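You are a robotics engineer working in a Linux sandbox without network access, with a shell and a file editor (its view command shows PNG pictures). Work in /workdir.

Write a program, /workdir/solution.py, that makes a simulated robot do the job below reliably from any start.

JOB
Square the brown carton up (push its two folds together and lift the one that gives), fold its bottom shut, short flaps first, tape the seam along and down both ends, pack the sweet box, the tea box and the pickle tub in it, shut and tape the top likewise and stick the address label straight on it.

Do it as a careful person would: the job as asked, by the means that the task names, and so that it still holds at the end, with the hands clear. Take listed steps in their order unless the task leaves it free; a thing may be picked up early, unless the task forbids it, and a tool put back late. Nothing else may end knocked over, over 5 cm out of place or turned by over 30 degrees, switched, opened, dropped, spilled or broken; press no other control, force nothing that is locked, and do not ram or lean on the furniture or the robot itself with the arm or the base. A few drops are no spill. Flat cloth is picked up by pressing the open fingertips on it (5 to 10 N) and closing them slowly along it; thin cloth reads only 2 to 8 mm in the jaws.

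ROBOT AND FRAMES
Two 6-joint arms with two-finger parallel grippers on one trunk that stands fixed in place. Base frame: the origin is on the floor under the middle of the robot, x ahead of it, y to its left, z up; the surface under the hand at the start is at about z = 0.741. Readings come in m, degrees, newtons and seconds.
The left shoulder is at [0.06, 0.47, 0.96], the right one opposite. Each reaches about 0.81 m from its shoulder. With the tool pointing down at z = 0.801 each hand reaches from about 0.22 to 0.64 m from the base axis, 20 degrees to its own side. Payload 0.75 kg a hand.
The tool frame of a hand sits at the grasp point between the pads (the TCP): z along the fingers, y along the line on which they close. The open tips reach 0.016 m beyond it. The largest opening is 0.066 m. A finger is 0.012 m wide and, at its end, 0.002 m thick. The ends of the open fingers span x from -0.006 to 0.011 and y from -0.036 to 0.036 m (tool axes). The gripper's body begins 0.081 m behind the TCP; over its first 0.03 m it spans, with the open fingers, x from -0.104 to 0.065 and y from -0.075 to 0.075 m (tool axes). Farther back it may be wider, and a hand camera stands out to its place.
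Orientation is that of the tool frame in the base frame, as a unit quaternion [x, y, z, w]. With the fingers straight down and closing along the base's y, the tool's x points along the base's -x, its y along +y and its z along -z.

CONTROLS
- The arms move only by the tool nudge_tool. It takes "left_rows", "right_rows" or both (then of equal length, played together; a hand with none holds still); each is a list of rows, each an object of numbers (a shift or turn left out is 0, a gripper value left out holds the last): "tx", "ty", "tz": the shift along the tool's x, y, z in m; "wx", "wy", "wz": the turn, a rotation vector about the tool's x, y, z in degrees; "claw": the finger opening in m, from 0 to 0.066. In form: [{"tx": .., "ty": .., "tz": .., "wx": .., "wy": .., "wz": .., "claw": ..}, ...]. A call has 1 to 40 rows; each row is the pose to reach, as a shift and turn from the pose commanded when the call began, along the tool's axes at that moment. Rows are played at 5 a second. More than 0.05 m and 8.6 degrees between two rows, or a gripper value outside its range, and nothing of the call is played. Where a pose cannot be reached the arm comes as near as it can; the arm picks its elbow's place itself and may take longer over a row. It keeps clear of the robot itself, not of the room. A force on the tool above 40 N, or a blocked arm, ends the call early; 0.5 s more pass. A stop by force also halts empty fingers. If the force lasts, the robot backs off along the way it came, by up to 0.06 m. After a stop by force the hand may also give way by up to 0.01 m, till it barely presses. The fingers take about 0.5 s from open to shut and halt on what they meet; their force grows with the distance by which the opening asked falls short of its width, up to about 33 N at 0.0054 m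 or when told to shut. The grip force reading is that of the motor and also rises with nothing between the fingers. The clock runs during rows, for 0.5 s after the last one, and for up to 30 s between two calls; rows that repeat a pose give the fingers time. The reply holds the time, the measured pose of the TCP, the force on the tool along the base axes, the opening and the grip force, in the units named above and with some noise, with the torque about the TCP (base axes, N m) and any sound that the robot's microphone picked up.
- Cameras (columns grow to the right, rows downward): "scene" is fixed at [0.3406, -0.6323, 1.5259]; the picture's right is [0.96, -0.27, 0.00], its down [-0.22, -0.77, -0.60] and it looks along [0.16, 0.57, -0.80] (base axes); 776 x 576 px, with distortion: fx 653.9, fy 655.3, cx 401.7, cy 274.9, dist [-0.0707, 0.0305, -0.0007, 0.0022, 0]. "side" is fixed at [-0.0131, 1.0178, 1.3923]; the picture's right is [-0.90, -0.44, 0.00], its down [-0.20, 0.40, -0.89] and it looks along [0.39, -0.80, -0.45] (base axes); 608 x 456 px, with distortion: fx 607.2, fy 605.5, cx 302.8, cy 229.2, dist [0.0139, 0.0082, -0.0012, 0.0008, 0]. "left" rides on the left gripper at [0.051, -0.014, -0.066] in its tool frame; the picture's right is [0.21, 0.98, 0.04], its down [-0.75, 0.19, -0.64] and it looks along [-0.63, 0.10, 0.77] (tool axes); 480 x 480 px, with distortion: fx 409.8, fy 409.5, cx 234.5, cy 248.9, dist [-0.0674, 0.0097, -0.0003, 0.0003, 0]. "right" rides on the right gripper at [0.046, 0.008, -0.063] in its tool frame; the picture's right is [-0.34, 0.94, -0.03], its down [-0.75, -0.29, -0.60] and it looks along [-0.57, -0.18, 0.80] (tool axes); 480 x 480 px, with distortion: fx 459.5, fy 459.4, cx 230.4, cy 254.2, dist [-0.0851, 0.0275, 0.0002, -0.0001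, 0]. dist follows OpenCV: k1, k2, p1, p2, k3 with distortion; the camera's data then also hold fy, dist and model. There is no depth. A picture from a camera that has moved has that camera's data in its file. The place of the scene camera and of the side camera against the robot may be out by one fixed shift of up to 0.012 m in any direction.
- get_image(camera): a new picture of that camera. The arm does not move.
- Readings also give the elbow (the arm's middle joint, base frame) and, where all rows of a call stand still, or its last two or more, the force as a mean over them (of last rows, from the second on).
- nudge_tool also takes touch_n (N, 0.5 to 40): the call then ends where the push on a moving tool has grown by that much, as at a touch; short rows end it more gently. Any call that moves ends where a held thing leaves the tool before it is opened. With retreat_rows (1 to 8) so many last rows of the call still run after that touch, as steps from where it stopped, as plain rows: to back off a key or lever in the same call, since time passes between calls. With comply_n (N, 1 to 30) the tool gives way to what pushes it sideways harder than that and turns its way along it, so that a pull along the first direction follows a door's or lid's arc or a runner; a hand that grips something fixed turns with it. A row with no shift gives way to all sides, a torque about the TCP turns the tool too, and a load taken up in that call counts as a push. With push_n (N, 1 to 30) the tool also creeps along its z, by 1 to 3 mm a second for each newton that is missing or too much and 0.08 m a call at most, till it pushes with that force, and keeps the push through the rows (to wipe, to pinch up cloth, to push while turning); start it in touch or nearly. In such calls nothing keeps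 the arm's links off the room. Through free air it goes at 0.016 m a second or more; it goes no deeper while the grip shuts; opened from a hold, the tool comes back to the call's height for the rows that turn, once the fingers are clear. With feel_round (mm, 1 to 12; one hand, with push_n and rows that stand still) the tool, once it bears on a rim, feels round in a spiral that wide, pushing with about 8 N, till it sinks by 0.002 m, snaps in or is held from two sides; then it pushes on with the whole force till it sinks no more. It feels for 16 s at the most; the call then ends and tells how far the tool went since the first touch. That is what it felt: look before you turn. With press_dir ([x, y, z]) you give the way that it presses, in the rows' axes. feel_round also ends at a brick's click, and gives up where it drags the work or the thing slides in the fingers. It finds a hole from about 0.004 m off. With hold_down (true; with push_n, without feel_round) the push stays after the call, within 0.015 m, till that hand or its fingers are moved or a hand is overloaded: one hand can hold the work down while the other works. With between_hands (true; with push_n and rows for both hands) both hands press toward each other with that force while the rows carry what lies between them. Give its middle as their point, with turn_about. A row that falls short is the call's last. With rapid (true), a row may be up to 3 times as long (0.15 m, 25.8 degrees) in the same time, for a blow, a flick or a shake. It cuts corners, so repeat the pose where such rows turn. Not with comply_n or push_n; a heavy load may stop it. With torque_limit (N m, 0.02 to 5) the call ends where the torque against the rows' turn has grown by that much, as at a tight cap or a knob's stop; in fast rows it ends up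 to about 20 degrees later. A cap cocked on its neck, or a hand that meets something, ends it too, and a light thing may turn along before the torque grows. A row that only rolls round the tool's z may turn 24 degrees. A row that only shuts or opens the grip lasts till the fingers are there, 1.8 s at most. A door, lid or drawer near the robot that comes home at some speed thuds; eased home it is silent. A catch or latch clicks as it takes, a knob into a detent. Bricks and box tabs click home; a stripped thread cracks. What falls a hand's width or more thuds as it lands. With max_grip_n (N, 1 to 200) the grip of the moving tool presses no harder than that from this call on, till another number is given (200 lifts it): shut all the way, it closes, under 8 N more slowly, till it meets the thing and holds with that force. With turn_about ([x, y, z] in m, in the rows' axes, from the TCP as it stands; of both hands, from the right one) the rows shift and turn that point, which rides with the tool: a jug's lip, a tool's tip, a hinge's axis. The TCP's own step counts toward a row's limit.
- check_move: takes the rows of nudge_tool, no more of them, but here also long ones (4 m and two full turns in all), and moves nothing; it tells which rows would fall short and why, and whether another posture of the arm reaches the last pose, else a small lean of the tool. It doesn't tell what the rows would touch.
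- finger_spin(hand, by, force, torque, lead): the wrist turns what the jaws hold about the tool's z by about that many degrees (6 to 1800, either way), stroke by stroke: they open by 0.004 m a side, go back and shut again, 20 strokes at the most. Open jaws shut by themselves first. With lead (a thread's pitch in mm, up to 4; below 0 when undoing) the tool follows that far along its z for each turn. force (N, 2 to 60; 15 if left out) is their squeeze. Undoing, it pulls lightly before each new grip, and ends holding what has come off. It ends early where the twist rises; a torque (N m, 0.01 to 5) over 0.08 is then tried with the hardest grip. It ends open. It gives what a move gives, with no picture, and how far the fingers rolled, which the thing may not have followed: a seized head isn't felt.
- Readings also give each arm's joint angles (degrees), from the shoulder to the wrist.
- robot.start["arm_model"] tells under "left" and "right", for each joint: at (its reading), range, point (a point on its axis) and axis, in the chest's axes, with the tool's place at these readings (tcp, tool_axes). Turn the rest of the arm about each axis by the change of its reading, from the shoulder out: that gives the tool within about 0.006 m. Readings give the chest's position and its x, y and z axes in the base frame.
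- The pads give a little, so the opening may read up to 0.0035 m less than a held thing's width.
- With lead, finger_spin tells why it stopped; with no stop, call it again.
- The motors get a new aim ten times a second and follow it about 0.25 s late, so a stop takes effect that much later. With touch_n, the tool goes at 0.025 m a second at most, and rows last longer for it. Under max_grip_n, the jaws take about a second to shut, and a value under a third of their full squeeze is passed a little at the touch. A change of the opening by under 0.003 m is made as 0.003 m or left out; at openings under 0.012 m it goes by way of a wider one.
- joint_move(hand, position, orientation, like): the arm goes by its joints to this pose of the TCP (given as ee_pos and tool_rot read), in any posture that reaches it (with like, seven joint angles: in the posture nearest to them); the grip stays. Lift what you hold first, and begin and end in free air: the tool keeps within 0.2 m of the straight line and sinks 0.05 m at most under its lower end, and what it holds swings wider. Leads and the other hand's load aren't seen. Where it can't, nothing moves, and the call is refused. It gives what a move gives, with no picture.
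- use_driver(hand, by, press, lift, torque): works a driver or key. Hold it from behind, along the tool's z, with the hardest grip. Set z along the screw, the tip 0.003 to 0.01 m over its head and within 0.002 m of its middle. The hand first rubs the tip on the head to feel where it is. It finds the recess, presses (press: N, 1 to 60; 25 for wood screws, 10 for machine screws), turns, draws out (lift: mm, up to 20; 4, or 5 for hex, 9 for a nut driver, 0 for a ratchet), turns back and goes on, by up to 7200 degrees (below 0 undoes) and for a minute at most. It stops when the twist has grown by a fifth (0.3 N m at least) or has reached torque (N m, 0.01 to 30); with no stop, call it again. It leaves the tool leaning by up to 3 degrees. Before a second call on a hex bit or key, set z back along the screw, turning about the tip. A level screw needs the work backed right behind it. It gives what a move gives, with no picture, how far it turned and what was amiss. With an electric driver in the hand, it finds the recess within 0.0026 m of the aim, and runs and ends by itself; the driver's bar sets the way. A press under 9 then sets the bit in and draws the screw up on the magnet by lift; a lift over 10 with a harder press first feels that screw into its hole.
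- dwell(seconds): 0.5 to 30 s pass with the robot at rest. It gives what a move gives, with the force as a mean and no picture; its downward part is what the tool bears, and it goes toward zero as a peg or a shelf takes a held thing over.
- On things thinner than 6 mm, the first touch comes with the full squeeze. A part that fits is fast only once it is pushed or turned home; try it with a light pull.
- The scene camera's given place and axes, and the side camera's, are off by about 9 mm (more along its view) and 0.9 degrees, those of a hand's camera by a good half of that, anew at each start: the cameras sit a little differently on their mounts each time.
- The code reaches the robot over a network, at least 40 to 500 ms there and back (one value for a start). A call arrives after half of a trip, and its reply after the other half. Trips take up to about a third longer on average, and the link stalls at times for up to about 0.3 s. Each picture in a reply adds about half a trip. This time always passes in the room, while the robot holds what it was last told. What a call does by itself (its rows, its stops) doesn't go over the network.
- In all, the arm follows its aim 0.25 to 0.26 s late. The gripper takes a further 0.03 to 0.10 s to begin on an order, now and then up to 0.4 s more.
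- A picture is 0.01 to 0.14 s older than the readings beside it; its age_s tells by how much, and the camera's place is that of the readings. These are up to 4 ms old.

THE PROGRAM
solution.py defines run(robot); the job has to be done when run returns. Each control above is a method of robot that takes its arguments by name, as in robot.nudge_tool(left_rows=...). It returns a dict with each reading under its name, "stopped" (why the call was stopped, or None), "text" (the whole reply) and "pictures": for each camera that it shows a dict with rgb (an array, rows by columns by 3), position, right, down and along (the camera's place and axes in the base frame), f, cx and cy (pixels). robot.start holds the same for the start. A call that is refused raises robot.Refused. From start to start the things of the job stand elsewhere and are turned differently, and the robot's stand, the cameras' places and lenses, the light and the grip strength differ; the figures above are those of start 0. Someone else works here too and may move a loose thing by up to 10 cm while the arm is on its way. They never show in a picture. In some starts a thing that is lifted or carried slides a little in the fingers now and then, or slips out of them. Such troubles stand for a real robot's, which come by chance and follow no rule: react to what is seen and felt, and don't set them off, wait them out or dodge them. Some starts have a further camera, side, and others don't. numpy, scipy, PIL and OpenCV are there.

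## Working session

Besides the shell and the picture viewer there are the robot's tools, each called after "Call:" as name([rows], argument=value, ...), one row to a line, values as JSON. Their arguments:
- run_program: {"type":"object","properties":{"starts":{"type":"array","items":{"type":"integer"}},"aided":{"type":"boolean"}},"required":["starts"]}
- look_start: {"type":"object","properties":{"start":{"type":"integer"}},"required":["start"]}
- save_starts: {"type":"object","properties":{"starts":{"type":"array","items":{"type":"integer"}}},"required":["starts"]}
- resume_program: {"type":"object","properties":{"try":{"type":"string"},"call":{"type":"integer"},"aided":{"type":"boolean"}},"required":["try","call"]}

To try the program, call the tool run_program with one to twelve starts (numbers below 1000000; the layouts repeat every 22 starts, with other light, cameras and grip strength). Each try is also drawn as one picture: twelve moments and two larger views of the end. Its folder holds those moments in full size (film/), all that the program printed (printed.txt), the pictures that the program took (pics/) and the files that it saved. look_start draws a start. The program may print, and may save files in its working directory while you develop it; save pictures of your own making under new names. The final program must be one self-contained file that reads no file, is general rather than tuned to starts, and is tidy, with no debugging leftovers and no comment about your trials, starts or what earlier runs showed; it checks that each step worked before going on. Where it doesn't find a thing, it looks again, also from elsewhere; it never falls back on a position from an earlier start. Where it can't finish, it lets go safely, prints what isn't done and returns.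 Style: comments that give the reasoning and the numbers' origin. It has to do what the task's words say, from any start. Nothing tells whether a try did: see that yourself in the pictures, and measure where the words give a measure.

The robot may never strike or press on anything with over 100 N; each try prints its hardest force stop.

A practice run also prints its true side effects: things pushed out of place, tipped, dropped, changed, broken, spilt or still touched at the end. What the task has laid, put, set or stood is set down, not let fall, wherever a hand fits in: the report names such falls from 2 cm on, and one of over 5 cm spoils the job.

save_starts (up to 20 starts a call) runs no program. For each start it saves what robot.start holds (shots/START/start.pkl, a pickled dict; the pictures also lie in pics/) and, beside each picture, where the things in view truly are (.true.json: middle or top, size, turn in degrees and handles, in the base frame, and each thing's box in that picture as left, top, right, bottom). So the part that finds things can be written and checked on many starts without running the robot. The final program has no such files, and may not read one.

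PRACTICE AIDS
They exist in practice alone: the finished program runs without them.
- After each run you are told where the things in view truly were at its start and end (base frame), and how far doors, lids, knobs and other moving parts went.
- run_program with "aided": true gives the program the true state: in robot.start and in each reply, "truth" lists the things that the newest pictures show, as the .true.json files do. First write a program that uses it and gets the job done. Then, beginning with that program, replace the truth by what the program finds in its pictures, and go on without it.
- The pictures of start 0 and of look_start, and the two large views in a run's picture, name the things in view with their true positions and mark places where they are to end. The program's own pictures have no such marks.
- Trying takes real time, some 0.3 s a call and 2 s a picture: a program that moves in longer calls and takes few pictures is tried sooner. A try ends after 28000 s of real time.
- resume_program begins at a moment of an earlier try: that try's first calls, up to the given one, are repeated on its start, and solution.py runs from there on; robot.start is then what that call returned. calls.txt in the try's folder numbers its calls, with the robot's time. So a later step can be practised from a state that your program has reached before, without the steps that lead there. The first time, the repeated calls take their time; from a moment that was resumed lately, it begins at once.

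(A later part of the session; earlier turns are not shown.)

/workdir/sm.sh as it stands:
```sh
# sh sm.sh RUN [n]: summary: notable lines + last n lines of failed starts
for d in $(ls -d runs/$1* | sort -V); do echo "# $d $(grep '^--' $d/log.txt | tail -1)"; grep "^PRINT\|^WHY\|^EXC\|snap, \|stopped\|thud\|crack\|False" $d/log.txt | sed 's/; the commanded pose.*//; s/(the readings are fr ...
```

Call:
run_program(starts=[87,101,102,104,105,106,107,110,114,115,116,119], aided=true)

```text
start 87: the program ran to its end; ended at 1062 s after 657 calls; force stops 0; side effects: none; picture: runs/084_start87/film.png
truly, at the start (base frame, m): brown carton middle [0.412, -0.101, 0.74], turned -104.0 degrees; sweet box middle [0.361, 0.136, 0.755], turned 71.0 degrees; brown carton inside top [0.368, -0.09, 0.817], turned -104.0 degrees; tea box middle [0.436, 0.068, 0.757], turned -66.0 degrees; pickle tub middle [0.507, 0.195, 0.759], turned 113.0 degrees; address label middle [0.586, 0.118, 0.813], turned -104.0 degrees; brown carton left bottom flap middle [0.337, -0.05, 0.747], turned to 0.0 degrees (shut 90.0, open 0.0); brown carton front bottom flap middle [0.326, -0.079, 0.74], turned to 0.0 degrees (shut 90.0, open 0.0); brown carton left wall middle [0.419, -0.071, 0.747], turned to 2.0 degrees (shut 90.0, open 0.0); brown carton back bottom flap middle [0.288, -0.224, 0.749], turned to 0.0 degrees (shut 90.0, open 0.0); label feeder middle [0.612, 0.111, 0.776], turned -104.0 degrees; brown carton right bottom flap middle [0.284, -0.254, 0.743], turned to -0.0 degrees (shut 90.0, open 0.0); brown carton back wall middle [0.374, -0.246, 0.749], turned to 178.0 degrees (shut 90.0, open 0.0); brown carton left top flap middle [0.501, -0.093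, 0.747], turned to 0.0 degrees (shut 90.0, open 0.0); brown carton right wall middle [0.367, -0.275, 0.743], turned to 2.0 degrees (shut 90.0, open 0.0); brown carton front top flap middle [0.498, -0.123, 0.74], turned to 0.0 degrees (shut 90.0, open 0.0)
truly, at the end (base frame, m): brown carton middle [0.367, -0.109, 0.791], turned 155.0 degrees; sweet box middle [0.454, -0.076, 0.762], turned 67.0 degrees; brown carton inside top [0.4, -0.04, 0.746], turned 155.0 degrees; tea box middle [0.322, -0.036, 0.764], turned -115.0 degrees; pickle tub middle [0.38, -0.075, 0.762], turned 42.0 degrees; address label middle [0.414, -0.01, 0.843], turned -114.0 degrees; red tape gun middle [0.359, -0.469, 0.767], turned 12.0 degrees
truly, parts that move: brown carton left bottom flap turns from 90 (shut) to 0 (open) degrees: 0 at the start, -1.6 to 116.1 on the way, 89.7 at the end; brown carton front bottom flap turns from 90 (shut) to 0 (open) degrees: 0 at the start, -1.5 to 90.4 on the way, 90 at the end; brown carton left wall turns from 90 (shut) to 0 (open) degrees: 2 at the start, 2 to 135 on the way, 88.7 at the end; brown carton back bottom flap turns from 90 (shut) to 0 (open) degrees: 0 at the start, -21.6 to 91 on the way, 90 at the end; brown carton right bottom flap turns from 90 (shut) to 0 (open) degrees: -0 at the start, -0 to 106.8 on the way, 89.7 at the end; brown carton back wall turns from 90 (shut) to 0 (open) degrees: 178 at the start, 45 to 178 on the way, 91.3 at the end; brown carton left top flap turns from 90 (shut) to 0 (open) degrees: 0 at the start, -1.5 to 106.2 on the way, 90 at the end; brown carton right wall turns from 90 (shut) to 0 (open) degrees: 2 at the start, 2 to 135 on the way, 88.7 at the end

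start 101: the program ran to its end; ended at 1208 s after 603 calls; force stops 0; side effects: none; picture: runs/084_start101/film.png
truly, at the start (base frame, m): brown carton middle [0.505, -0.108, 0.742], turned -94.0 degrees; sweet box middle [0.43, 0.238, 0.759], turned 173.0 degrees; brown carton inside top [0.461, -0.105, 0.819], turned -94.0 degrees; tea box middle [0.557, 0.237, 0.761], turned 132.0 degrees; pickle tub middle [0.412, 0.088, 0.762], turned -8.0 degrees; address label middle [0.638, 0.138, 0.816], turned -94.0 degrees; brown carton back bottom flap middle [0.406, -0.251, 0.751], turned to 0.0 degrees (shut 90.0, open 0.0); brown carton front bottom flap middle [0.416, -0.102, 0.742], turned to 0.0 degrees (shut 90.0, open 0.0); brown carton right bottom flap middle [0.407, -0.282, 0.745], turned to -0.0 degrees (shut 90.0, open 0.0); brown carton left bottom flap middle [0.423, -0.072, 0.749], turned to 0.0 degrees (shut 90.0, open 0.0); brown carton back wall middle [0.494, -0.258, 0.751], turned to 178.0 degrees (shut 90.0, open 0.0); brown carton right wall middle [0.492, -0.288, 0.745], turned to 2.0 degrees (shut 90.0, open 0.0); brown carton left wall middle [0.507, -0.078, 0.749], turned to 2.0 degrees (shut 90.0, open 0.0); brown carton back top flap middle [0.583, -0.264, 0.751], turned to 0.0 degrees (shut 90.0, open 0.0); brown carton right top flap middle [0.577, -0.294, 0.745], turned to -0.0 degrees (shut 90.0, open 0.0); brown carton front top flap middle [0.594, -0.115, 0.742], turned to 0.0 degrees (shut 90.0, open 0.0)
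truly, at the end (base frame, m): brown carton middle [0.413, -0.109, 0.793], turned 155.0 degrees; sweet box middle [0.502, -0.084, 0.766], turned -114.0 degrees; brown carton inside top [0.445, -0.039, 0.748], turned 155.0 degrees; tea box middle [0.369, -0.035, 0.768], turned 72.0 degrees; pickle tub middle [0.436, -0.061, 0.765], turned 26.0 degrees; address label middle [0.458, -0.01, 0.845], turned -114.0 degrees
truly, parts that move: brown carton back bottom flap turns from 90 (shut) to 0 (open) degrees: 0 at the start, -14.6 to 90.7 on the way, 90 at the end; brown carton front bottom flap turns from 90 (shut) to 0 (open) degrees: 0 at the start, -1.2 to 90.4 on the way, 90 at the end; brown carton right bottom flap turns from 90 (shut) to 0 (open) degrees: -0 at the start, -0 to 102.7 on the way, 89.7 at the end; brown carton left bottom flap turns from 90 (shut) to 0 (open) degrees: 0 at the start, -0.6 to 116.4 on the way, 89.7 at the end; brown carton back wall turns from 90 (shut) to 0 (open) degrees: 178 at the start, 45 to 178 on the way, 91.5 at the end; brown carton right wall turns from 90 (shut) to 0 (open) degrees: 2 at the start, 2 to 135 on the way, 88.5 at the end; brown carton left wall turns from 90 (shut) to 0 (open) degrees: 2 at the start, 2 to 135 on the way, 88.5 at the end; brown carton back top flap turns from 90 (shut) to 0 (open) degrees: 0 at the start, -89.2 to 90.4 on the way, 90.3 at the end

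start 102: the program ran to its end; ended at 1022 s after 605 calls; force stops 0; side effects: none; picture: runs/084_start102/film.png
truly, at the start (base frame, m): brown carton middle [0.468, -0.073, 0.74], turned -71.0 degrees; sweet box middle [0.409, 0.272, 0.756], turned -59.0 degrees; brown carton inside top [0.426, -0.087, 0.817], turned -71.0 degrees; tea box middle [0.335, 0.146, 0.758], turned 60.0 degrees; pickle tub middle [0.299, -0.058, 0.761], turned -97.0 degrees; address label middle [0.572, 0.173, 0.813], turned -74.0 degrees; label feeder middle [0.597, 0.181, 0.776], turned -74.0 degrees; brown carton left wall middle [0.459, -0.044, 0.746], turned to 2.0 degrees (shut 90.0, open 0.0); brown carton left bottom flap middle [0.378, -0.071, 0.746], turned to 0.0 degrees (shut 90.0, open 0.0); brown carton left top flap middle [0.539, -0.017, 0.746], turned to 0.0 degrees (shut 90.0, open 0.0); brown carton front bottom flap middle [0.384, -0.101, 0.74], turned to 0.0 degrees (shut 90.0, open 0.0); brown carton front top flap middle [0.553, -0.044, 0.74], turned to 0.0 degrees (shut 90.0, open 0.0); brown carton back bottom flap middle [0.432, -0.243, 0.749], turned to 0.0 degrees (shut 90.0, open 0.0); roti cloth middle [0.438, 0.481, 0.757], its own corners [[0.44, 0.525, 0.739], [0.471, 0.463, 0.739], [0.381, 0.408, 0.741], [0.395, 0.524, 0.769]], 17% lying open; brown carton right bottom flap middle [0.445, -0.27, 0.743], turned to -0.0 degrees (shut 90.0, open 0.0); brown carton back wall middle [0.516, -0.215, 0.749], turned to 178.0 degrees (shut 90.0, open 0.0)
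truly, at the end (base frame, m): brown carton middle [0.37, -0.11, 0.791], turned 155.0 degrees; sweet box middle [0.459, -0.077, 0.763], turned -109.0 degrees; brown carton inside top [0.403, -0.041, 0.746], turned 155.0 degrees; tea box middle [0.329, -0.035, 0.765], turned 65.0 degrees; pickle tub middle [0.388, -0.072, 0.764], turned 172.0 degrees; address label middle [0.421, -0.011, 0.843], turned -116.0 degrees; roti cloth middle [0.438, 0.481, 0.757], its own corners [[0.44, 0.525, 0.739], [0.471, 0.463, 0.739], [0.381, 0.408, 0.741], [0.395, 0.524, 0.769]], 17% lying open
truly, parts that move: brown carton left wall turns from 90 (shut) to 0 (open) degrees: 2 at the start, 2 to 135 on the way, 89 at the end; brown carton left bottom flap turns from 90 (shut) to 0 (open) degrees: 0 at the start, -0.2 to 116.7 on the way, 89.7 at the end; brown carton left top flap turns from 90 (shut) to 0 (open) degrees: 0 at the start, -1.5 to 104.5 on the way, 90 at the end; brown carton front bottom flap turns from 90 (shut) to 0 (open) degrees: 0 at the start, -1.4 to 90.4 on the way, 90 at the end; brown carton front top flap turns from 90 (shut) to 0 (open) degrees: 0 at the start, -88.8 to 90.4 on the way, 90.2 at the end; brown carton back bottom flap turns from 90 (shut) to 0 (open) degrees: 0 at the start, -23.8 to 91 on the way, 90 at the end; brown carton right bottom flap turns from 90 (shut) to 0 (open) degrees: -0 at the start, -0 to 103.3 on the way, 89.7 at the end; brown carton back wall turns from 90 (shut) to 0 (open) degrees: 178 at the start, 45 to 178 on the way, 91 at the end

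start 104: the program ran to its end; ended at 1163 s after 653 calls; force stops 0; side effects: none; picture: runs/084_start104/film.png
truly, at the start (base frame, m): brown carton middle [0.504, -0.143, 0.734], turned -103.0 degrees; sweet box middle [0.345, 0.173, 0.75], turned -94.0 degrees; brown carton inside top [0.461, -0.133, 0.811], turned -103.0 degrees; tea box middle [0.336, 0.026, 0.752], turned -63.0 degrees; pickle tub middle [0.407, 0.036, 0.752], turned 170.0 degrees; address label middle [0.514, 0.153, 0.808], turned -80.0 degrees; brown carton back bottom flap middle [0.384, -0.27, 0.743], turned to 0.0 degrees (shut 90.0, open 0.0); brown carton right bottom flap middle [0.381, -0.3, 0.737], turned to -0.0 degrees (shut 90.0, open 0.0); brown carton back wall middle [0.471, -0.29, 0.743], turned to 178.0 degrees (shut 90.0, open 0.0); brown carton right wall middle [0.464, -0.319, 0.737], turned to 2.0 degrees (shut 90.0, open 0.0); brown carton front bottom flap middle [0.418, -0.123, 0.734], turned to 0.0 degrees (shut 90.0, open 0.0); brown carton left bottom flap middle [0.428, -0.095, 0.741], turned to 0.0 degrees (shut 90.0, open 0.0); label feeder middle [0.539, 0.158, 0.77], turned -80.0 degrees; brown carton left wall middle [0.511, -0.114, 0.741], turned to 2.0 degrees (shut 90.0, open 0.0); brown carton back top flap middle [0.557, -0.31, 0.743], turned to 0.0 degrees (shut 90.0, open 0.0); brown carton right top flap middle [0.547, -0.338, 0.737], turned to -0.0 degrees (shut 90.0, open 0.0)
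truly, at the end (base frame, m): brown carton middle [0.377, -0.111, 0.785], turned 155.0 degrees; sweet box middle [0.468, -0.082, 0.757], turned -112.0 degrees; brown carton inside top [0.409, -0.042, 0.74], turned 155.0 degrees; tea box middle [0.332, -0.039, 0.759], turned -115.0 degrees; pickle tub middle [0.396, -0.077, 0.756], turned 166.0 degrees; address label middle [0.422, -0.014, 0.838], turned -115.0 degrees; roti cloth middle [0.373, 0.451, 0.751], its own corners [[0.368, 0.495, 0.733], [0.408, 0.438, 0.733], [0.328, 0.37, 0.735], [0.324, 0.487, 0.763]], 17% lying open
truly, parts that move: brown carton back bottom flap turns from 90 (shut) to 0 (open) degrees: 0 at the start, -20.8 to 90.6 on the way, 90 at the end; brown carton right bottom flap turns from 90 (shut) to 0 (open) degrees: -0 at the start, -0 to 102.6 on the way, 89.7 at the end; brown carton back wall turns from 90 (shut) to 0 (open) degrees: 178 at the start, 45 to 178 on the way, 91 at the end; brown carton right wall turns from 90 (shut) to 0 (open) degrees: 2 at the start, 2 to 135 on the way, 89 at the end; brown carton front bottom flap turns from 90 (shut) to 0 (open) degrees: 0 at the start, -0.9 to 90.4 on the way, 90 at the end; brown carton left bottom flap turns from 90 (shut) to 0 (open) degrees: 0 at the start, -1.1 to 116 on the way, 89.7 at the end; brown carton left wall turns from 90 (shut) to 0 (open) degrees: 2 at the start, 2 to 135 on the way, 89 at the end; brown carton back top flap turns from 90 (shut) to 0 (open) degrees: 0 at the start, -88.6 to 90.6 on the way, 90.3 at the end

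start 105: the program ran to its end; ended at 1190 s after 636 calls; force stops 0; side effects: none; picture: runs/084_start105/film.png
truly, at the start (base frame, m): brown carton middle [0.452, -0.067, 0.74], turned -89.0 degrees; sweet box middle [0.442, 0.296, 0.755], turned -154.0 degrees; brown carton inside top [0.407, -0.068, 0.816], turned -89.0 degrees; tea box middle [0.465, 0.159, 0.757], turned -175.0 degrees; pickle tub middle [0.319, 0.185, 0.761], turned -138.0 degrees; address label middle [0.585, 0.188, 0.813], turned -82.0 degrees; brown carton left bottom flap middle [0.367, -0.038, 0.746], turned to 0.0 degrees (shut 90.0, open 0.0); brown carton front bottom flap middle [0.363, -0.069, 0.74], turned to 0.0 degrees (shut 90.0, open 0.0); brown carton back bottom flap middle [0.365, -0.218, 0.749], turned to 0.0 degrees (shut 90.0, open 0.0); brown carton left wall middle [0.452, -0.037, 0.746], turned to 2.0 degrees (shut 90.0, open 0.0); brown carton right bottom flap middle [0.369, -0.248, 0.742], turned to -0.0 degrees (shut 90.0, open 0.0); brown carton back wall middle [0.454, -0.217, 0.749], turned to 178.0 degrees (shut 90.0, open 0.0); brown carton right wall middle [0.454, -0.248, 0.742], turned to 2.0 degrees (shut 90.0, open 0.0); brown carton left top flap middle [0.537, -0.036, 0.746], turned to 0.0 degrees (shut 90.0, open 0.0); brown carton front top flap middle [0.541, -0.066, 0.74], turned to 0.0 degrees (shut 90.0, open 0.0); label feeder middle [0.611, 0.192, 0.775], turned -82.0 degrees
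truly, at the end (base frame, m): brown carton middle [0.384, -0.116, 0.79], turned 156.0 degrees; sweet box middle [0.474, -0.085, 0.762], turned -111.0 degrees; brown carton inside top [0.415, -0.046, 0.746], turned 156.0 degrees; tea box middle [0.34, -0.047, 0.764], turned 67.0 degrees; pickle tub middle [0.403, -0.076, 0.764], turned -73.0 degrees; address label middle [0.431, -0.016, 0.843], turned -114.0 degrees
truly, parts that move: brown carton left bottom flap turns from 90 (shut) to 0 (open) degrees: 0 at the start, -0.5 to 116.3 on the way, 89.7 at the end; brown carton front bottom flap turns from 90 (shut) to 0 (open) degrees: 0 at the start, -1.5 to 90.4 on the way, 90 at the end; brown carton back bottom flap turns from 90 (shut) to 0 (open) degrees: 0 at the start, -13.5 to 90.7 on the way, 90 at the end; brown carton left wall turns from 90 (shut) to 0 (open) degrees: 2 at the start, 2 to 135 on the way, 87.8 at the end; brown carton right bottom flap turns from 90 (shut) to 0 (open) degrees: -0 at the start, -0.1 to 102.3 on the way, 89.7 at the end; brown carton back wall turns from 90 (shut) to 0 (open) degrees: 178 at the start, 45 to 178 on the way, 92.2 at the end; brown carton right wall turns from 90 (shut) to 0 (open) degrees: 2 at the start, 2 to 135 on the way, 87.8 at the end; brown carton left top flap turns from 90 (shut) to 0 (open) degrees: 0 at the start, -1.4 to 101.7 on the way, 90 at the end

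start 106: the program ran to its end; ended at 1155 s after 610 calls; force stops 0; side effects: none; picture: runs/084_start106/film.png
truly, at the start (base frame, m): brown carton middle [0.46, -0.062, 0.735], turned -84.0 degrees; sweet box middle [0.465, 0.12, 0.751], turned 128.0 degrees; brown carton inside top [0.416, -0.067, 0.812], turned -84.0 degrees; tea box middle [0.392, 0.31, 0.753], turned -70.0 degrees; pickle tub middle [0.324, 0.171, 0.755], turned -152.0 degrees; address label middle [0.587, 0.162, 0.809], turned -79.0 degrees; brown carton left bottom flap middle [0.372, -0.041, 0.742], turned to 0.0 degrees (shut 90.0, open 0.0); brown carton front bottom flap middle [0.372, -0.071, 0.735], turned to 0.0 degrees (shut 90.0, open 0.0); brown carton left wall middle [0.457, -0.032, 0.742], turned to 2.0 degrees (shut 90.0, open 0.0); brown carton back bottom flap middle [0.387, -0.22, 0.744], turned to 0.0 degrees (shut 90.0, open 0.0); brown carton right bottom flap middle [0.394, -0.25, 0.738], turned to -0.0 degrees (shut 90.0, open 0.0); brown carton back wall middle [0.475, -0.211, 0.744], turned to 178.0 degrees (shut 90.0, open 0.0); brown carton left top flap middle [0.542, -0.024, 0.742], turned to 0.0 degrees (shut 90.0, open 0.0); brown carton front top flap middle [0.548, -0.053, 0.735], turned to 0.0 degrees (shut 90.0, open 0.0); label feeder middle [0.612, 0.167, 0.771], turned -79.0 degrees; brown carton back top flap middle [0.563, -0.202, 0.744], turned to 0.0 degrees (shut 90.0, open 0.0)
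truly, at the end (base frame, m): brown carton middle [0.368, -0.111, 0.786], turned 156.0 degrees; sweet box middle [0.455, -0.082, 0.759], turned 70.0 degrees; brown carton inside top [0.399, -0.041, 0.741], turned 156.0 degrees; tea box middle [0.326, -0.041, 0.761], turned -111.0 degrees; pickle tub middle [0.389, -0.066, 0.758], turned -170.0 degrees; address label middle [0.414, -0.013, 0.838], turned -113.0 degrees; red tape gun middle [0.457, -0.41, 0.762], turned 55.0 degrees
truly, parts that move: brown carton left bottom flap turns from 90 (shut) to 0 (open) degrees: 0 at the start, -0.9 to 116.5 on the way, 89.7 at the end; brown carton front bottom flap turns from 90 (shut) to 0 (open) degrees: 0 at the start, -0.9 to 90.4 on the way, 90 at the end; brown carton left wall turns from 90 (shut) to 0 (open) degrees: 2 at the start, 2 to 135 on the way, 88.9 at the end; brown carton back bottom flap turns from 90 (shut) to 0 (open) degrees: 0 at the start, -21.8 to 90.8 on the way, 90 at the end; brown carton right bottom flap turns from 90 (shut) to 0 (open) degrees: -0 at the start, -0.1 to 103.1 on the way, 89.7 at the end; brown carton back wall turns from 90 (shut) to 0 (open) degrees: 178 at the start, 45 to 178 on the way, 91.1 at the end; brown carton left top flap turns from 90 (shut) to 0 (open) degrees: 0 at the start, -1.5 to 104.4 on the way, 90 at the end; brown carton front top flap turns from 90 (shut) to 0 (open) degrees: 0 at the start, -87.5 to 90.4 on the way, 90.2 at the end

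start 107: the program ran to its end; ended at 1130 s after 636 calls; force stops 0; side effects: none; picture: runs/084_start107/film.png
truly, at the start (base frame, m): sweet box middle [0.429, 0.203, 0.752], turned 83.0 degrees; brown carton inside top [0.417, -0.085, 0.811], turned -60.0 degrees; tea box middle [0.333, 0.299, 0.754], turned 93.0 degrees; pickle tub middle [0.31, 0.132, 0.755], turned -151.0 degrees; address label middle [0.572, 0.173, 0.808], turned -80.0 degrees; brown carton left bottom flap middle [0.367, -0.079, 0.741], turned to 0.0 degrees (shut 90.0, open 0.0); brown carton front bottom flap middle [0.379, -0.107, 0.734], turned to 0.0 degrees (shut 90.0, open 0.0); brown carton left wall middle [0.44, -0.037, 0.741], turned to 2.0 degrees (shut 90.0, open 0.0); brown carton back bottom flap middle [0.453, -0.237, 0.743], turned to 0.0 degrees (shut 90.0, open 0.0); label feeder middle [0.598, 0.177, 0.77], turned -80.0 degrees; brown carton right bottom flap middle [0.472, -0.261, 0.737], turned to -0.0 degrees (shut 90.0, open 0.0); brown carton back wall middle [0.53, -0.193, 0.743], turned to 178.0 degrees (shut 90.0, open 0.0); brown carton left top flap middle [0.514, 0.006, 0.741], turned to 0.0 degrees (shut 90.0, open 0.0); brown carton front top flap middle [0.532, -0.018, 0.734], turned to 0.0 degrees (shut 90.0, open 0.0); brown carton right wall middle [0.546, -0.219, 0.737], turned to 2.0 degrees (shut 90.0, open 0.0); roti cloth middle [0.426, 0.519, 0.751], its own corners [[0.424, 0.563, 0.733], [0.46, 0.503, 0.733], [0.376, 0.441, 0.735], [0.379, 0.558, 0.763]], 17% lying open
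truly, at the end (base frame, m): brown carton middle [0.385, -0.108, 0.785], turned 155.0 degrees; sweet box middle [0.476, -0.081, 0.759], turned 68.0 degrees; brown carton inside top [0.417, -0.038, 0.74], turned 155.0 degrees; tea box middle [0.34, -0.029, 0.761], turned -115.0 degrees; pickle tub middle [0.403, -0.07, 0.758], turned 113.0 degrees; address label middle [0.433, -0.011, 0.837], turned -114.0 degrees; roti cloth middle [0.426, 0.519, 0.751], its own corners [[0.424, 0.563, 0.733], [0.46, 0.503, 0.733], [0.376, 0.441, 0.735], [0.379, 0.558, 0.763]], 17% lying open
truly, parts that move: brown carton left bottom flap turns from 90 (shut) to 0 (open) degrees: 0 at the start, 0 to 116.7 on the way, 89.7 at the end; brown carton front bottom flap turns from 90 (shut) to 0 (open) degrees: 0 at the start, -1.2 to 90.4 on the way, 90 at the end; brown carton left wall turns from 90 (shut) to 0 (open) degrees: 2 at the start, 2 to 135 on the way, 88.3 at the end; brown carton back bottom flap turns from 90 (shut) to 0 (open) degrees: 0 at the start, -19.5 to 90.9 on the way, 90 at the end; brown carton right bottom flap turns from 90 (shut) to 0 (open) degrees: -0 at the start, -0 to 102.4 on the way, 89.7 at the end; brown carton back wall turns from 90 (shut) to 0 (open) degrees: 178 at the start, 45 to 178 on the way, 91.7 at the end; brown carton left top flap turns from 90 (shut) to 0 (open) degrees: 0 at the start, -1.4 to 105.8 on the way, 90 at the end; brown carton front top flap turns from 90 (shut) to 0 (open) degrees: 0 at the start, -88.8 to 90.4 on the way, 90.2 at the end

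start 110: the program ran to its end; ended at 974 s after 588 calls; force stops 0; side effects: none; picture: runs/084_start110/film.png
truly, at the start (base frame, m): brown carton middle [0.477, -0.1, 0.743], turned -93.0 degrees; sweet box middle [0.367, 0.255, 0.76], turned -28.0 degrees; brown carton inside top [0.432, -0.098, 0.82], turned -93.0 degrees; tea box middle [0.37, 0.083, 0.762], turned 177.0 degrees; pickle tub middle [0.48, 0.294, 0.761], turned -135.0 degrees; address label middle [0.605, 0.148, 0.816], turned -93.0 degrees; brown carton back bottom flap middle [0.38, -0.245, 0.752], turned to 0.0 degrees (shut 90.0, open 0.0); brown carton front bottom flap middle [0.388, -0.096, 0.743], turned to 0.0 degrees (shut 90.0, open 0.0); brown carton left bottom flap middle [0.394, -0.066, 0.75], turned to 0.0 degrees (shut 90.0, open 0.0); brown carton back wall middle [0.469, -0.25, 0.752], turned to 178.0 degrees (shut 90.0, open 0.0); brown carton right bottom flap middle [0.383, -0.276, 0.746], turned to -0.0 degrees (shut 90.0, open 0.0); brown carton left wall middle [0.478, -0.07, 0.75], turned to 2.0 degrees (shut 90.0, open 0.0); brown carton right wall middle [0.467, -0.28, 0.746], turned to 2.0 degrees (shut 90.0, open 0.0); brown carton back top flap middle [0.558, -0.255, 0.752], turned to 0.0 degrees (shut 90.0, open 0.0); brown carton front top flap middle [0.566, -0.105, 0.743], turned to 0.0 degrees (shut 90.0, open 0.0); brown carton left top flap middle [0.563, -0.075, 0.75], turned to 0.0 degrees (shut 90.0, open 0.0)
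truly, at the end (base frame, m): brown carton middle [0.405, -0.107, 0.794], turned 155.0 degrees; sweet box middle [0.493, -0.082, 0.767], turned 68.0 degrees; brown carton inside top [0.437, -0.037, 0.749], turned 155.0 degrees; tea box middle [0.365, -0.026, 0.769], turned -115.0 degrees; pickle tub middle [0.424, -0.07, 0.765], turned -96.0 degrees; address label middle [0.452, -0.006, 0.846], turned -114.0 degrees; red tape gun middle [0.48, -0.493, 0.77], turned 21.0 degrees
truly, parts that move: brown carton back bottom flap turns from 90 (shut) to 0 (open) degrees: 0 at the start, -24.2 to 90.8 on the way, 90 at the end; brown carton front bottom flap turns from 90 (shut) to 0 (open) degrees: 0 at the start, -1.1 to 90.4 on the way, 90 at the end; brown carton left bottom flap turns from 90 (shut) to 0 (open) degrees: 0 at the start, 0 to 116.5 on the way, 89.7 at the end; brown carton back wall turns from 90 (shut) to 0 (open) degrees: 178 at the start, 45 to 178 on the way, 91.7 at the end; brown carton right bottom flap turns from 90 (shut) to 0 (open) degrees: -0 at the start, -0 to 102.8 on the way, 89.7 at the end; brown carton left wall turns from 90 (shut) to 0 (open) degrees: 2 at the start, 2 to 135 on the way, 88.3 at the end; brown carton right wall turns from 90 (shut) to 0 (open) degrees: 2 at the start, 2 to 135 on the way, 88.3 at the end; brown carton back top flap turns from 90 (shut) to 0 (open) degrees: 0 at the start, -89.3 to 90.7 on the way, 90.3 at the end

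start 114: the program ran to its end; ended at 1086 s after 632 calls; force stops 0; side effects: none; picture: runs/084_start114/film.png
truly, at the start (base frame, m): brown carton middle [0.538, -0.137, 0.746], turned -122.0 degrees; sweet box middle [0.375, 0.117, 0.762], turned -48.0 degrees; brown carton inside top [0.5, -0.113, 0.823], turned -122.0 degrees; tea box middle [0.613, 0.035, 0.764], turned 155.0 degrees; pickle tub middle [0.493, 0.08, 0.766], turned 138.0 degrees; address label middle [0.533, 0.231, 0.82], turned -112.0 degrees; brown carton back bottom flap middle [0.383, -0.217, 0.755], turned to 0.0 degrees (shut 90.0, open 0.0); brown carton right bottom flap middle [0.37, -0.245, 0.749], turned to -0.0 degrees (shut 90.0, open 0.0); brown carton back wall middle [0.458, -0.264, 0.755], turned to 178.0 degrees (shut 90.0, open 0.0); brown carton right wall middle [0.442, -0.29, 0.749], turned to 2.0 degrees (shut 90.0, open 0.0); brown carton front bottom flap middle [0.462, -0.09, 0.746], turned to 0.0 degrees (shut 90.0, open 0.0); brown carton left bottom flap middle [0.482, -0.066, 0.753], turned to 0.0 degrees (shut 90.0, open 0.0); label feeder middle [0.557, 0.221, 0.782], turned -112.0 degrees; brown carton back top flap middle [0.534, -0.311, 0.755], turned to 0.0 degrees (shut 90.0, open 0.0); brown carton right top flap middle [0.514, -0.335, 0.749], turned to -0.0 degrees (shut 90.0, open 0.0); brown carton left wall middle [0.554, -0.111, 0.753], turned to 2.0 degrees (shut 90.0, open 0.0)
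truly, at the end (base frame, m): brown carton middle [0.418, -0.106, 0.797], turned 147.0 degrees; sweet box middle [0.512, -0.087, 0.769], turned -121.0 degrees; brown carton inside top [0.461, -0.042, 0.752], turned 147.0 degrees; tea box middle [0.393, -0.023, 0.771], turned -122.0 degrees; pickle tub middle [0.445, -0.067, 0.769], turned -131.0 degrees; address label middle [0.479, -0.013, 0.85], turned -122.0 degrees
truly, parts that move: brown carton back bottom flap turns from 90 (shut) to 0 (open) degrees: 0 at the start, -21.9 to 90.4 on the way, 90 at the end; brown carton right bottom flap turns from 90 (shut) to 0 (open) degrees: -0 at the start, -0 to 103.3 on the way, 89.7 at the end; brown carton back wall turns from 90 (shut) to 0 (open) degrees: 178 at the start, 45 to 178 on the way, 91.5 at the end; brown carton right wall turns from 90 (shut) to 0 (open) degrees: 2 at the start, 2 to 135 on the way, 88.5 at the end; brown carton front bottom flap turns from 90 (shut) to 0 (open) degrees: 0 at the start, -1 to 90.4 on the way, 90 at the end; brown carton left bottom flap turns from 90 (shut) to 0 (open) degrees: 0 at the start, -1.6 to 116.1 on the way, 89.7 at the end; brown carton back top flap turns from 90 (shut) to 0 (open) degrees: 0 at the start, -89.5 to 90.6 on the way, 90.3 at the end; brown carton right top flap turns from 90 (shut) to 0 (open) degrees: -0 at the start, -0.4 to 115.7 on the way, 90 at the end

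start 115: the program ran to its end; ended at 943 s after 561 calls; force stops 0; side effects: none; picture: runs/084_start115/film.png
truly, at the start (base frame, m): brown carton middle [0.46, -0.073, 0.741], turned -63.0 degrees; sweet box middle [0.355, 0.15, 0.758], turned 68.0 degrees; brown carton inside top [0.42, -0.093, 0.818], turned -63.0 degrees; tea box middle [0.459, 0.303, 0.76], turned 101.0 degrees; pickle tub middle [0.37, 0.286, 0.76], turned 48.0 degrees; address label middle [0.635, 0.131, 0.815], turned -61.0 degrees; brown carton left bottom flap middle [0.371, -0.085, 0.748], turned to 0.0 degrees (shut 90.0, open 0.0); brown carton front bottom flap middle [0.381, -0.113, 0.741], turned to 0.0 degrees (shut 90.0, open 0.0); brown carton left wall middle [0.446, -0.046, 0.748], turned to 2.0 degrees (shut 90.0, open 0.0); brown carton left top flap middle [0.522, -0.007, 0.748], turned to 0.0 degrees (shut 90.0, open 0.0); brown carton back bottom flap middle [0.45, -0.247, 0.75], turned to 0.0 degrees (shut 90.0, open 0.0); brown carton front top flap middle [0.539, -0.032, 0.741], turned to 0.0 degrees (shut 90.0, open 0.0); brown carton back wall middle [0.529, -0.206, 0.75], turned to 178.0 degrees (shut 90.0, open 0.0); brown carton right bottom flap middle [0.467, -0.272, 0.744], turned to -0.0 degrees (shut 90.0, open 0.0); brown carton right wall middle [0.542, -0.233, 0.744], turned to 2.0 degrees (shut 90.0, open 0.0); brown carton back top flap middle [0.608, -0.165, 0.75], turned to 0.0 degrees (shut 90.0, open 0.0)
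truly, at the end (base frame, m): brown carton middle [0.395, -0.105, 0.792], turned 155.0 degrees; sweet box middle [0.487, -0.082, 0.765], turned 68.0 degrees; brown carton inside top [0.427, -0.035, 0.747], turned 155.0 degrees; tea box middle [0.353, -0.019, 0.768], turned 67.0 degrees; pickle tub middle [0.415, -0.068, 0.763], turned 110.0 degrees; address label middle [0.444, -0.004, 0.845], turned -113.0 degrees
truly, parts that move: brown carton left bottom flap turns from 90 (shut) to 0 (open) degrees: 0 at the start, 0 to 116.5 on the way, 89.7 at the end; brown carton front bottom flap turns from 90 (shut) to 0 (open) degrees: 0 at the start, -1 to 90.4 on the way, 90 at the end; brown carton left wall turns from 90 (shut) to 0 (open) degrees: 2 at the start, 2 to 135 on the way, 89 at the end; brown carton left top flap turns from 90 (shut) to 0 (open) degrees: 0 at the start, -1.4 to 102.8 on the way, 90 at the end; brown carton back bottom flap turns from 90 (shut) to 0 (open) degrees: 0 at the start, -24.7 to 91 on the way, 90 at the end; brown carton front top flap turns from 90 (shut) to 0 (open) degrees: 0 at the start, -88.1 to 90.4 on the way, 90.2 at the end; brown carton back wall turns from 90 (shut) to 0 (open) degrees: 178 at the start, 45 to 178 on the way, 91 at the end; brown carton right bottom flap turns from 90 (shut) to 0 (open) degrees: -0 at the start, -0 to 103.6 on the way, 89.7 at the end

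start 116: the program ran to its end; ended at 1083 s after 661 calls; force stops 0; side effects: none; picture: runs/084_start116/film.png
truly, at the start (base frame, m): brown carton middle [0.528, -0.147, 0.746], turned -73.0 degrees; sweet box middle [0.396, 0.002, 0.763], turned 3.0 degrees; brown carton inside top [0.485, -0.16, 0.823], turned -73.0 degrees; tea box middle [0.412, 0.262, 0.765], turned -173.0 degrees; pickle tub middle [0.303, 0.136, 0.767], turned -161.0 degrees; address label middle [0.582, 0.144, 0.82], turned -110.0 degrees; brown carton left bottom flap middle [0.438, -0.143, 0.753], turned to 0.0 degrees (shut 90.0, open 0.0); brown carton front bottom flap middle [0.443, -0.173, 0.746], turned to 0.0 degrees (shut 90.0, open 0.0); brown carton left wall middle [0.519, -0.118, 0.753], turned to 2.0 degrees (shut 90.0, open 0.0); brown carton back bottom flap middle [0.486, -0.316, 0.755], turned to 0.0 degrees (shut 90.0, open 0.0); brown carton right bottom flap middle [0.499, -0.344, 0.749], turned to -0.0 degrees (shut 90.0, open 0.0); brown carton back wall middle [0.571, -0.29, 0.755], turned to 178.0 degrees (shut 90.0, open 0.0); brown carton left top flap middle [0.6, -0.093, 0.753], turned to 0.0 degrees (shut 90.0, open 0.0); brown carton front top flap middle [0.613, -0.121, 0.746], turned to 0.0 degrees (shut 90.0, open 0.0); brown carton right wall middle [0.58, -0.319, 0.749], turned to 2.0 degrees (shut 90.0, open 0.0); brown carton back top flap middle [0.656, -0.264, 0.755], turned to 0.0 degrees (shut 90.0, open 0.0)
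truly, at the end (base frame, m): brown carton middle [0.375, -0.101, 0.797], turned 156.0 degrees; sweet box middle [0.463, -0.068, 0.77], turned -107.0 degrees; brown carton inside top [0.406, -0.031, 0.752], turned 156.0 degrees; tea box middle [0.328, -0.025, 0.772], turned 66.0 degrees; pickle tub middle [0.389, -0.075, 0.77], turned -120.0 degrees; address label middle [0.421, 0.0, 0.849], turned -113.0 degrees; roti cloth middle [0.409, 0.44, 0.763], its own corners [[0.406, 0.484, 0.745], [0.443, 0.425, 0.745], [0.359, 0.362, 0.747], [0.361, 0.479, 0.775]], 17% lying open
truly, parts that move: brown carton left bottom flap turns from 90 (shut) to 0 (open) degrees: 0 at the start, -0.2 to 116.6 on the way, 89.7 at the end; brown carton front bottom flap turns from 90 (shut) to 0 (open) degrees: 0 at the start, -1.4 to 90.3 on the way, 90 at the end; brown carton left wall turns from 90 (shut) to 0 (open) degrees: 2 at the start, 2 to 135 on the way, 88.8 at the end; brown carton back bottom flap turns from 90 (shut) to 0 (open) degrees: 0 at the start, -14.2 to 90.7 on the way, 90 at the end; brown carton right bottom flap turns from 90 (shut) to 0 (open) degrees: -0 at the start, -0 to 102.5 on the way, 89.7 at the end; brown carton back wall turns from 90 (shut) to 0 (open) degrees: 178 at the start, 45 to 178 on the way, 91.2 at the end; brown carton left top flap turns from 90 (shut) to 0 (open) degrees: 0 at the start, -1.4 to 102.7 on the way, 90 at the end; brown carton front top flap turns from 90 (shut) to 0 (open) degrees: 0 at the start, -88.5 to 90.4 on the way, 90.2 at the end

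start 119: the program ran to its end; ended at 1054 s after 614 calls; force stops 0; side effects: none; picture: runs/084_start119/film.png
truly, at the start (base frame, m): brown carton middle [0.508, -0.109, 0.735], turned -87.0 degrees; sweet box middle [0.395, 0.14, 0.751], turned 94.0 degrees; brown carton inside top [0.464, -0.112, 0.811], turned -87.0 degrees; tea box middle [0.48, 0.126, 0.753], turned 64.0 degrees; pickle tub middle [0.46, 0.28, 0.755], turned -17.0 degrees; address label middle [0.644, 0.198, 0.808], turned -82.0 degrees; brown carton left bottom flap middle [0.422, -0.084, 0.741], turned to 0.0 degrees (shut 90.0, open 0.0); brown carton front bottom flap middle [0.42, -0.114, 0.735], turned to 0.0 degrees (shut 90.0, open 0.0); brown carton back bottom flap middle [0.428, -0.264, 0.744], turned to 0.0 degrees (shut 90.0, open 0.0); brown carton right bottom flap middle [0.433, -0.293, 0.737], turned to -0.0 degrees (shut 90.0, open 0.0); brown carton left wall middle [0.507, -0.079, 0.741], turned to 2.0 degrees (shut 90.0, open 0.0); brown carton back wall middle [0.517, -0.259, 0.744], turned to 178.0 degrees (shut 90.0, open 0.0); brown carton right wall middle [0.518, -0.289, 0.737], turned to 2.0 degrees (shut 90.0, open 0.0); brown carton left top flap middle [0.592, -0.074, 0.741], turned to 0.0 degrees (shut 90.0, open 0.0); brown carton front top flap middle [0.597, -0.104, 0.735], turned to 0.0 degrees (shut 90.0, open 0.0); label feeder middle [0.669, 0.202, 0.77], turned -82.0 degrees
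truly, at the end (base frame, m): sweet box middle [0.498, -0.099, 0.758], turned 60.0 degrees; brown carton inside top [0.447, -0.051, 0.741], turned 147.0 degrees; tea box middle [0.375, -0.037, 0.76], turned 60.0 degrees; pickle tub middle [0.432, -0.077, 0.758], turned 31.0 degrees; address label middle [0.468, -0.025, 0.838], turned -123.0 degrees
truly, parts that move: brown carton left bottom flap turns from 90 (shut) to 0 (open) degrees: 0 at the start, -0.4 to 116.8 on the way, 89.7 at the end; brown carton front bottom flap turns from 90 (shut) to 0 (open) degrees: 0 at the start, -0.9 to 90.3 on the way, 90 at the end; brown carton back bottom flap turns from 90 (shut) to 0 (open) degrees: 0 at the start, -23.4 to 90.6 on the way, 90 at the end; brown carton right bottom flap turns from 90 (shut) to 0 (open) degrees: -0 at the start, -0 to 102.6 on the way, 89.7 at the end; brown carton left wall turns from 90 (shut) to 0 (open) degrees: 2 at the start, 2 to 135 on the way, 87.6 at the end; brown carton back wall turns from 90 (shut) to 0 (open) degrees: 178 at the start, 45 to 178 on the way, 92.4 at the end; brown carton right wall turns from 90 (shut) to 0 (open) degrees: 2 at the start, 2 to 135 on the way, 87.6 at the end; brown carton left top flap turns from 90 (shut) to 0 (open) degrees: 0 at the start, -1.5 to 106.4 on the way, 90 at the end
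```

```bash
cd /workdir; sh sm.sh 084 200 | grep -v "snap, rip\|^share" | head -40; ls runs/084_start87/ runs/084_start87/film | tr '\n' ' '; ./py an/sq.py '08[14]*' | tail -32 | cut -c1-100
```

```text
# runs/084_start87 -- tidying up
# runs/084_start101 -- tidying up
# runs/084_start102 -- tidying up
# runs/084_start104 -- tidying up
# runs/084_start105 -- tidying up
# runs/084_start106 -- tidying up
# runs/084_start107 -- tidying up
# runs/084_start110 -- tidying up
# runs/084_start114 -- tidying up
TEXT 74 ['stopped in row 6 (left hand): the held thing left the tool
PRINT 74 the sweet box slipped out of the hand; trying again | take ['body.move(arm, [over, above])']
# runs/084_start115 -- tidying up
# runs/084_start116 -- tidying up
TEXT 435 ['stopped in row 6 (left hand): the held thing left the tool
PRINT 435 the tea box slipped out of the hand; trying again | put_in>take ['body.move(arm, [over, above])']
# runs/084_start119 -- tidying up
runs/084_start87/: calls.txt ck ck_s0.pkl ck_s1.pkl ck_s10.pkl ck_s11.pkl ck_s12.pkl ck_s13.pkl ck_s14.pkl ck_s15.pkl ck_s16.pkl ck_s17.pkl ck_s18.pkl ck_s2.pkl ck_s3.pkl ck_s4.pkl ck_s5.pkl ck_s6.pkl ck_s7.pkl ck_s8.pkl ck_s9.pkl film film.png log.pkl log.txt p pics printed.txt solution.py tr  runs/084_start87/film: 00_0s.png 01_55s.png 02_131s.png 03_182s.png 04_305s.png 05_437s.png 06_551s.png 07_671s.png 08_851s.png 09_961s.png 10_1035s.png 11_1062s.png 081/33 dip76R roll0 -1.9,4.2+ | 081/47 dip82R roll0 2.0,5.1+ | 081/52 dip76R roll0 2.0,3.4+ | 081/64
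```

View /workdir/runs/084_start119/film.png

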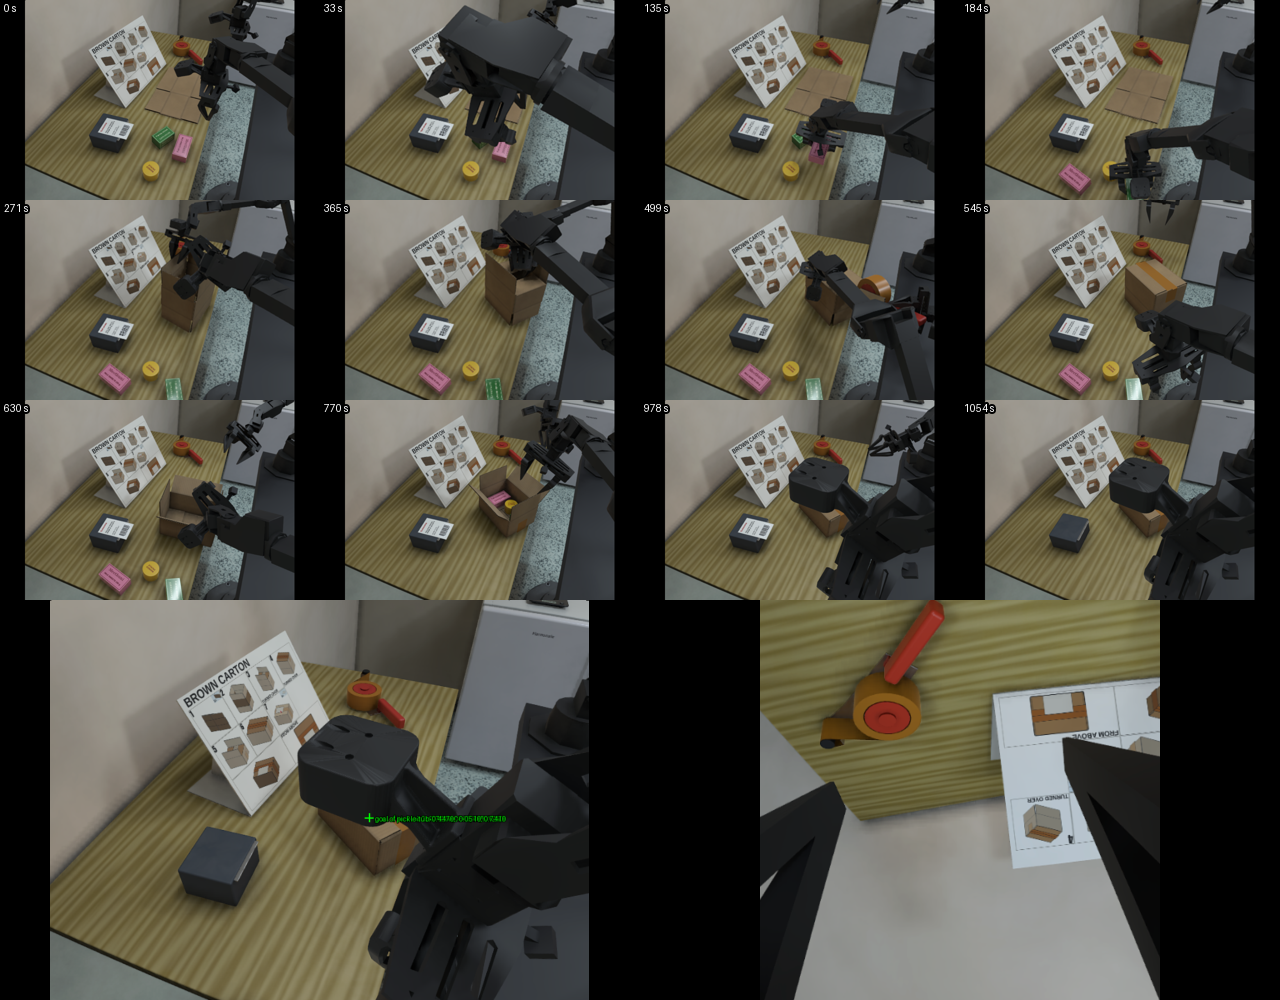

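```bash
cd /workdir && ls && cat mk.sh && wc src/*.py && grep -n "self.share\|self.count\|stands_free" src/*.py exp/full.py
```

```text
__pycache__
an
crop.py
dev.py
dryall.sh
ed.py
exp
last.sh
lg.sh
mk.sh
mock.py
mont.py
near.py
old
pics
py
res.py
runs
shots
sm.sh
solution.py
src
src_v11
src_v12
src_v13
src_v14
src_v15
src_v16
start0
tr.py
v
if [ $1 = full ]; then X=; else X=exp/$1.py; fi
cat src/[a-z]_*.py src/dbg.py exp/full.py $X > solution.py
[ -n "$4" ] && echo "PRE='''$4'''" >> solution.py
if [ -n "$2" ]; then D=$(ls -d runs/$2 2>/dev/null || ls -d runs/$2*); if [ -f $D/ck/$3.pkl ]; then cp $D/ck/$3.pkl resume.pkl; else cp $D/ck_$3.pkl resume.pkl && grep "CK $3 " $D/log.txt; fi; fi
python3 -m py_compile solution.py
   304   1558  10860 src/a_geom.py
   344   2186  17519 src/b_arm.py
   122    442   6893 src/bot1.py
   186   1089   7580 src/c_things.py
    16     64    912 src/cal0.py
   304   2224  17110 src/d_sight.py
   129    545   7870 src/dbg.py
   380   2912  22916 src/e_find.py
   451   3797  25518 src/f_moves.py
   134    867   7609 src/g_plan.py
   795   4468  41752 src/h_job.py
    43    138   2213 src/kin.py
  3208  20290 168752 total
src/e_find.py:218:        self.share = share
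src/g_plan.py:26:    def stands_free(self, boxes, overhang, gap):
src/g_plan.py:42:        if not self.stands_free(swept, overhang, gap):
src/g_plan.py:66:        self.count = 4 - len(plays)
exp/full.py:30:    s=f'track #{SPY.n} v{len(views)} {time.time()-t0:.0f}s share {self.share:.2f}'
```

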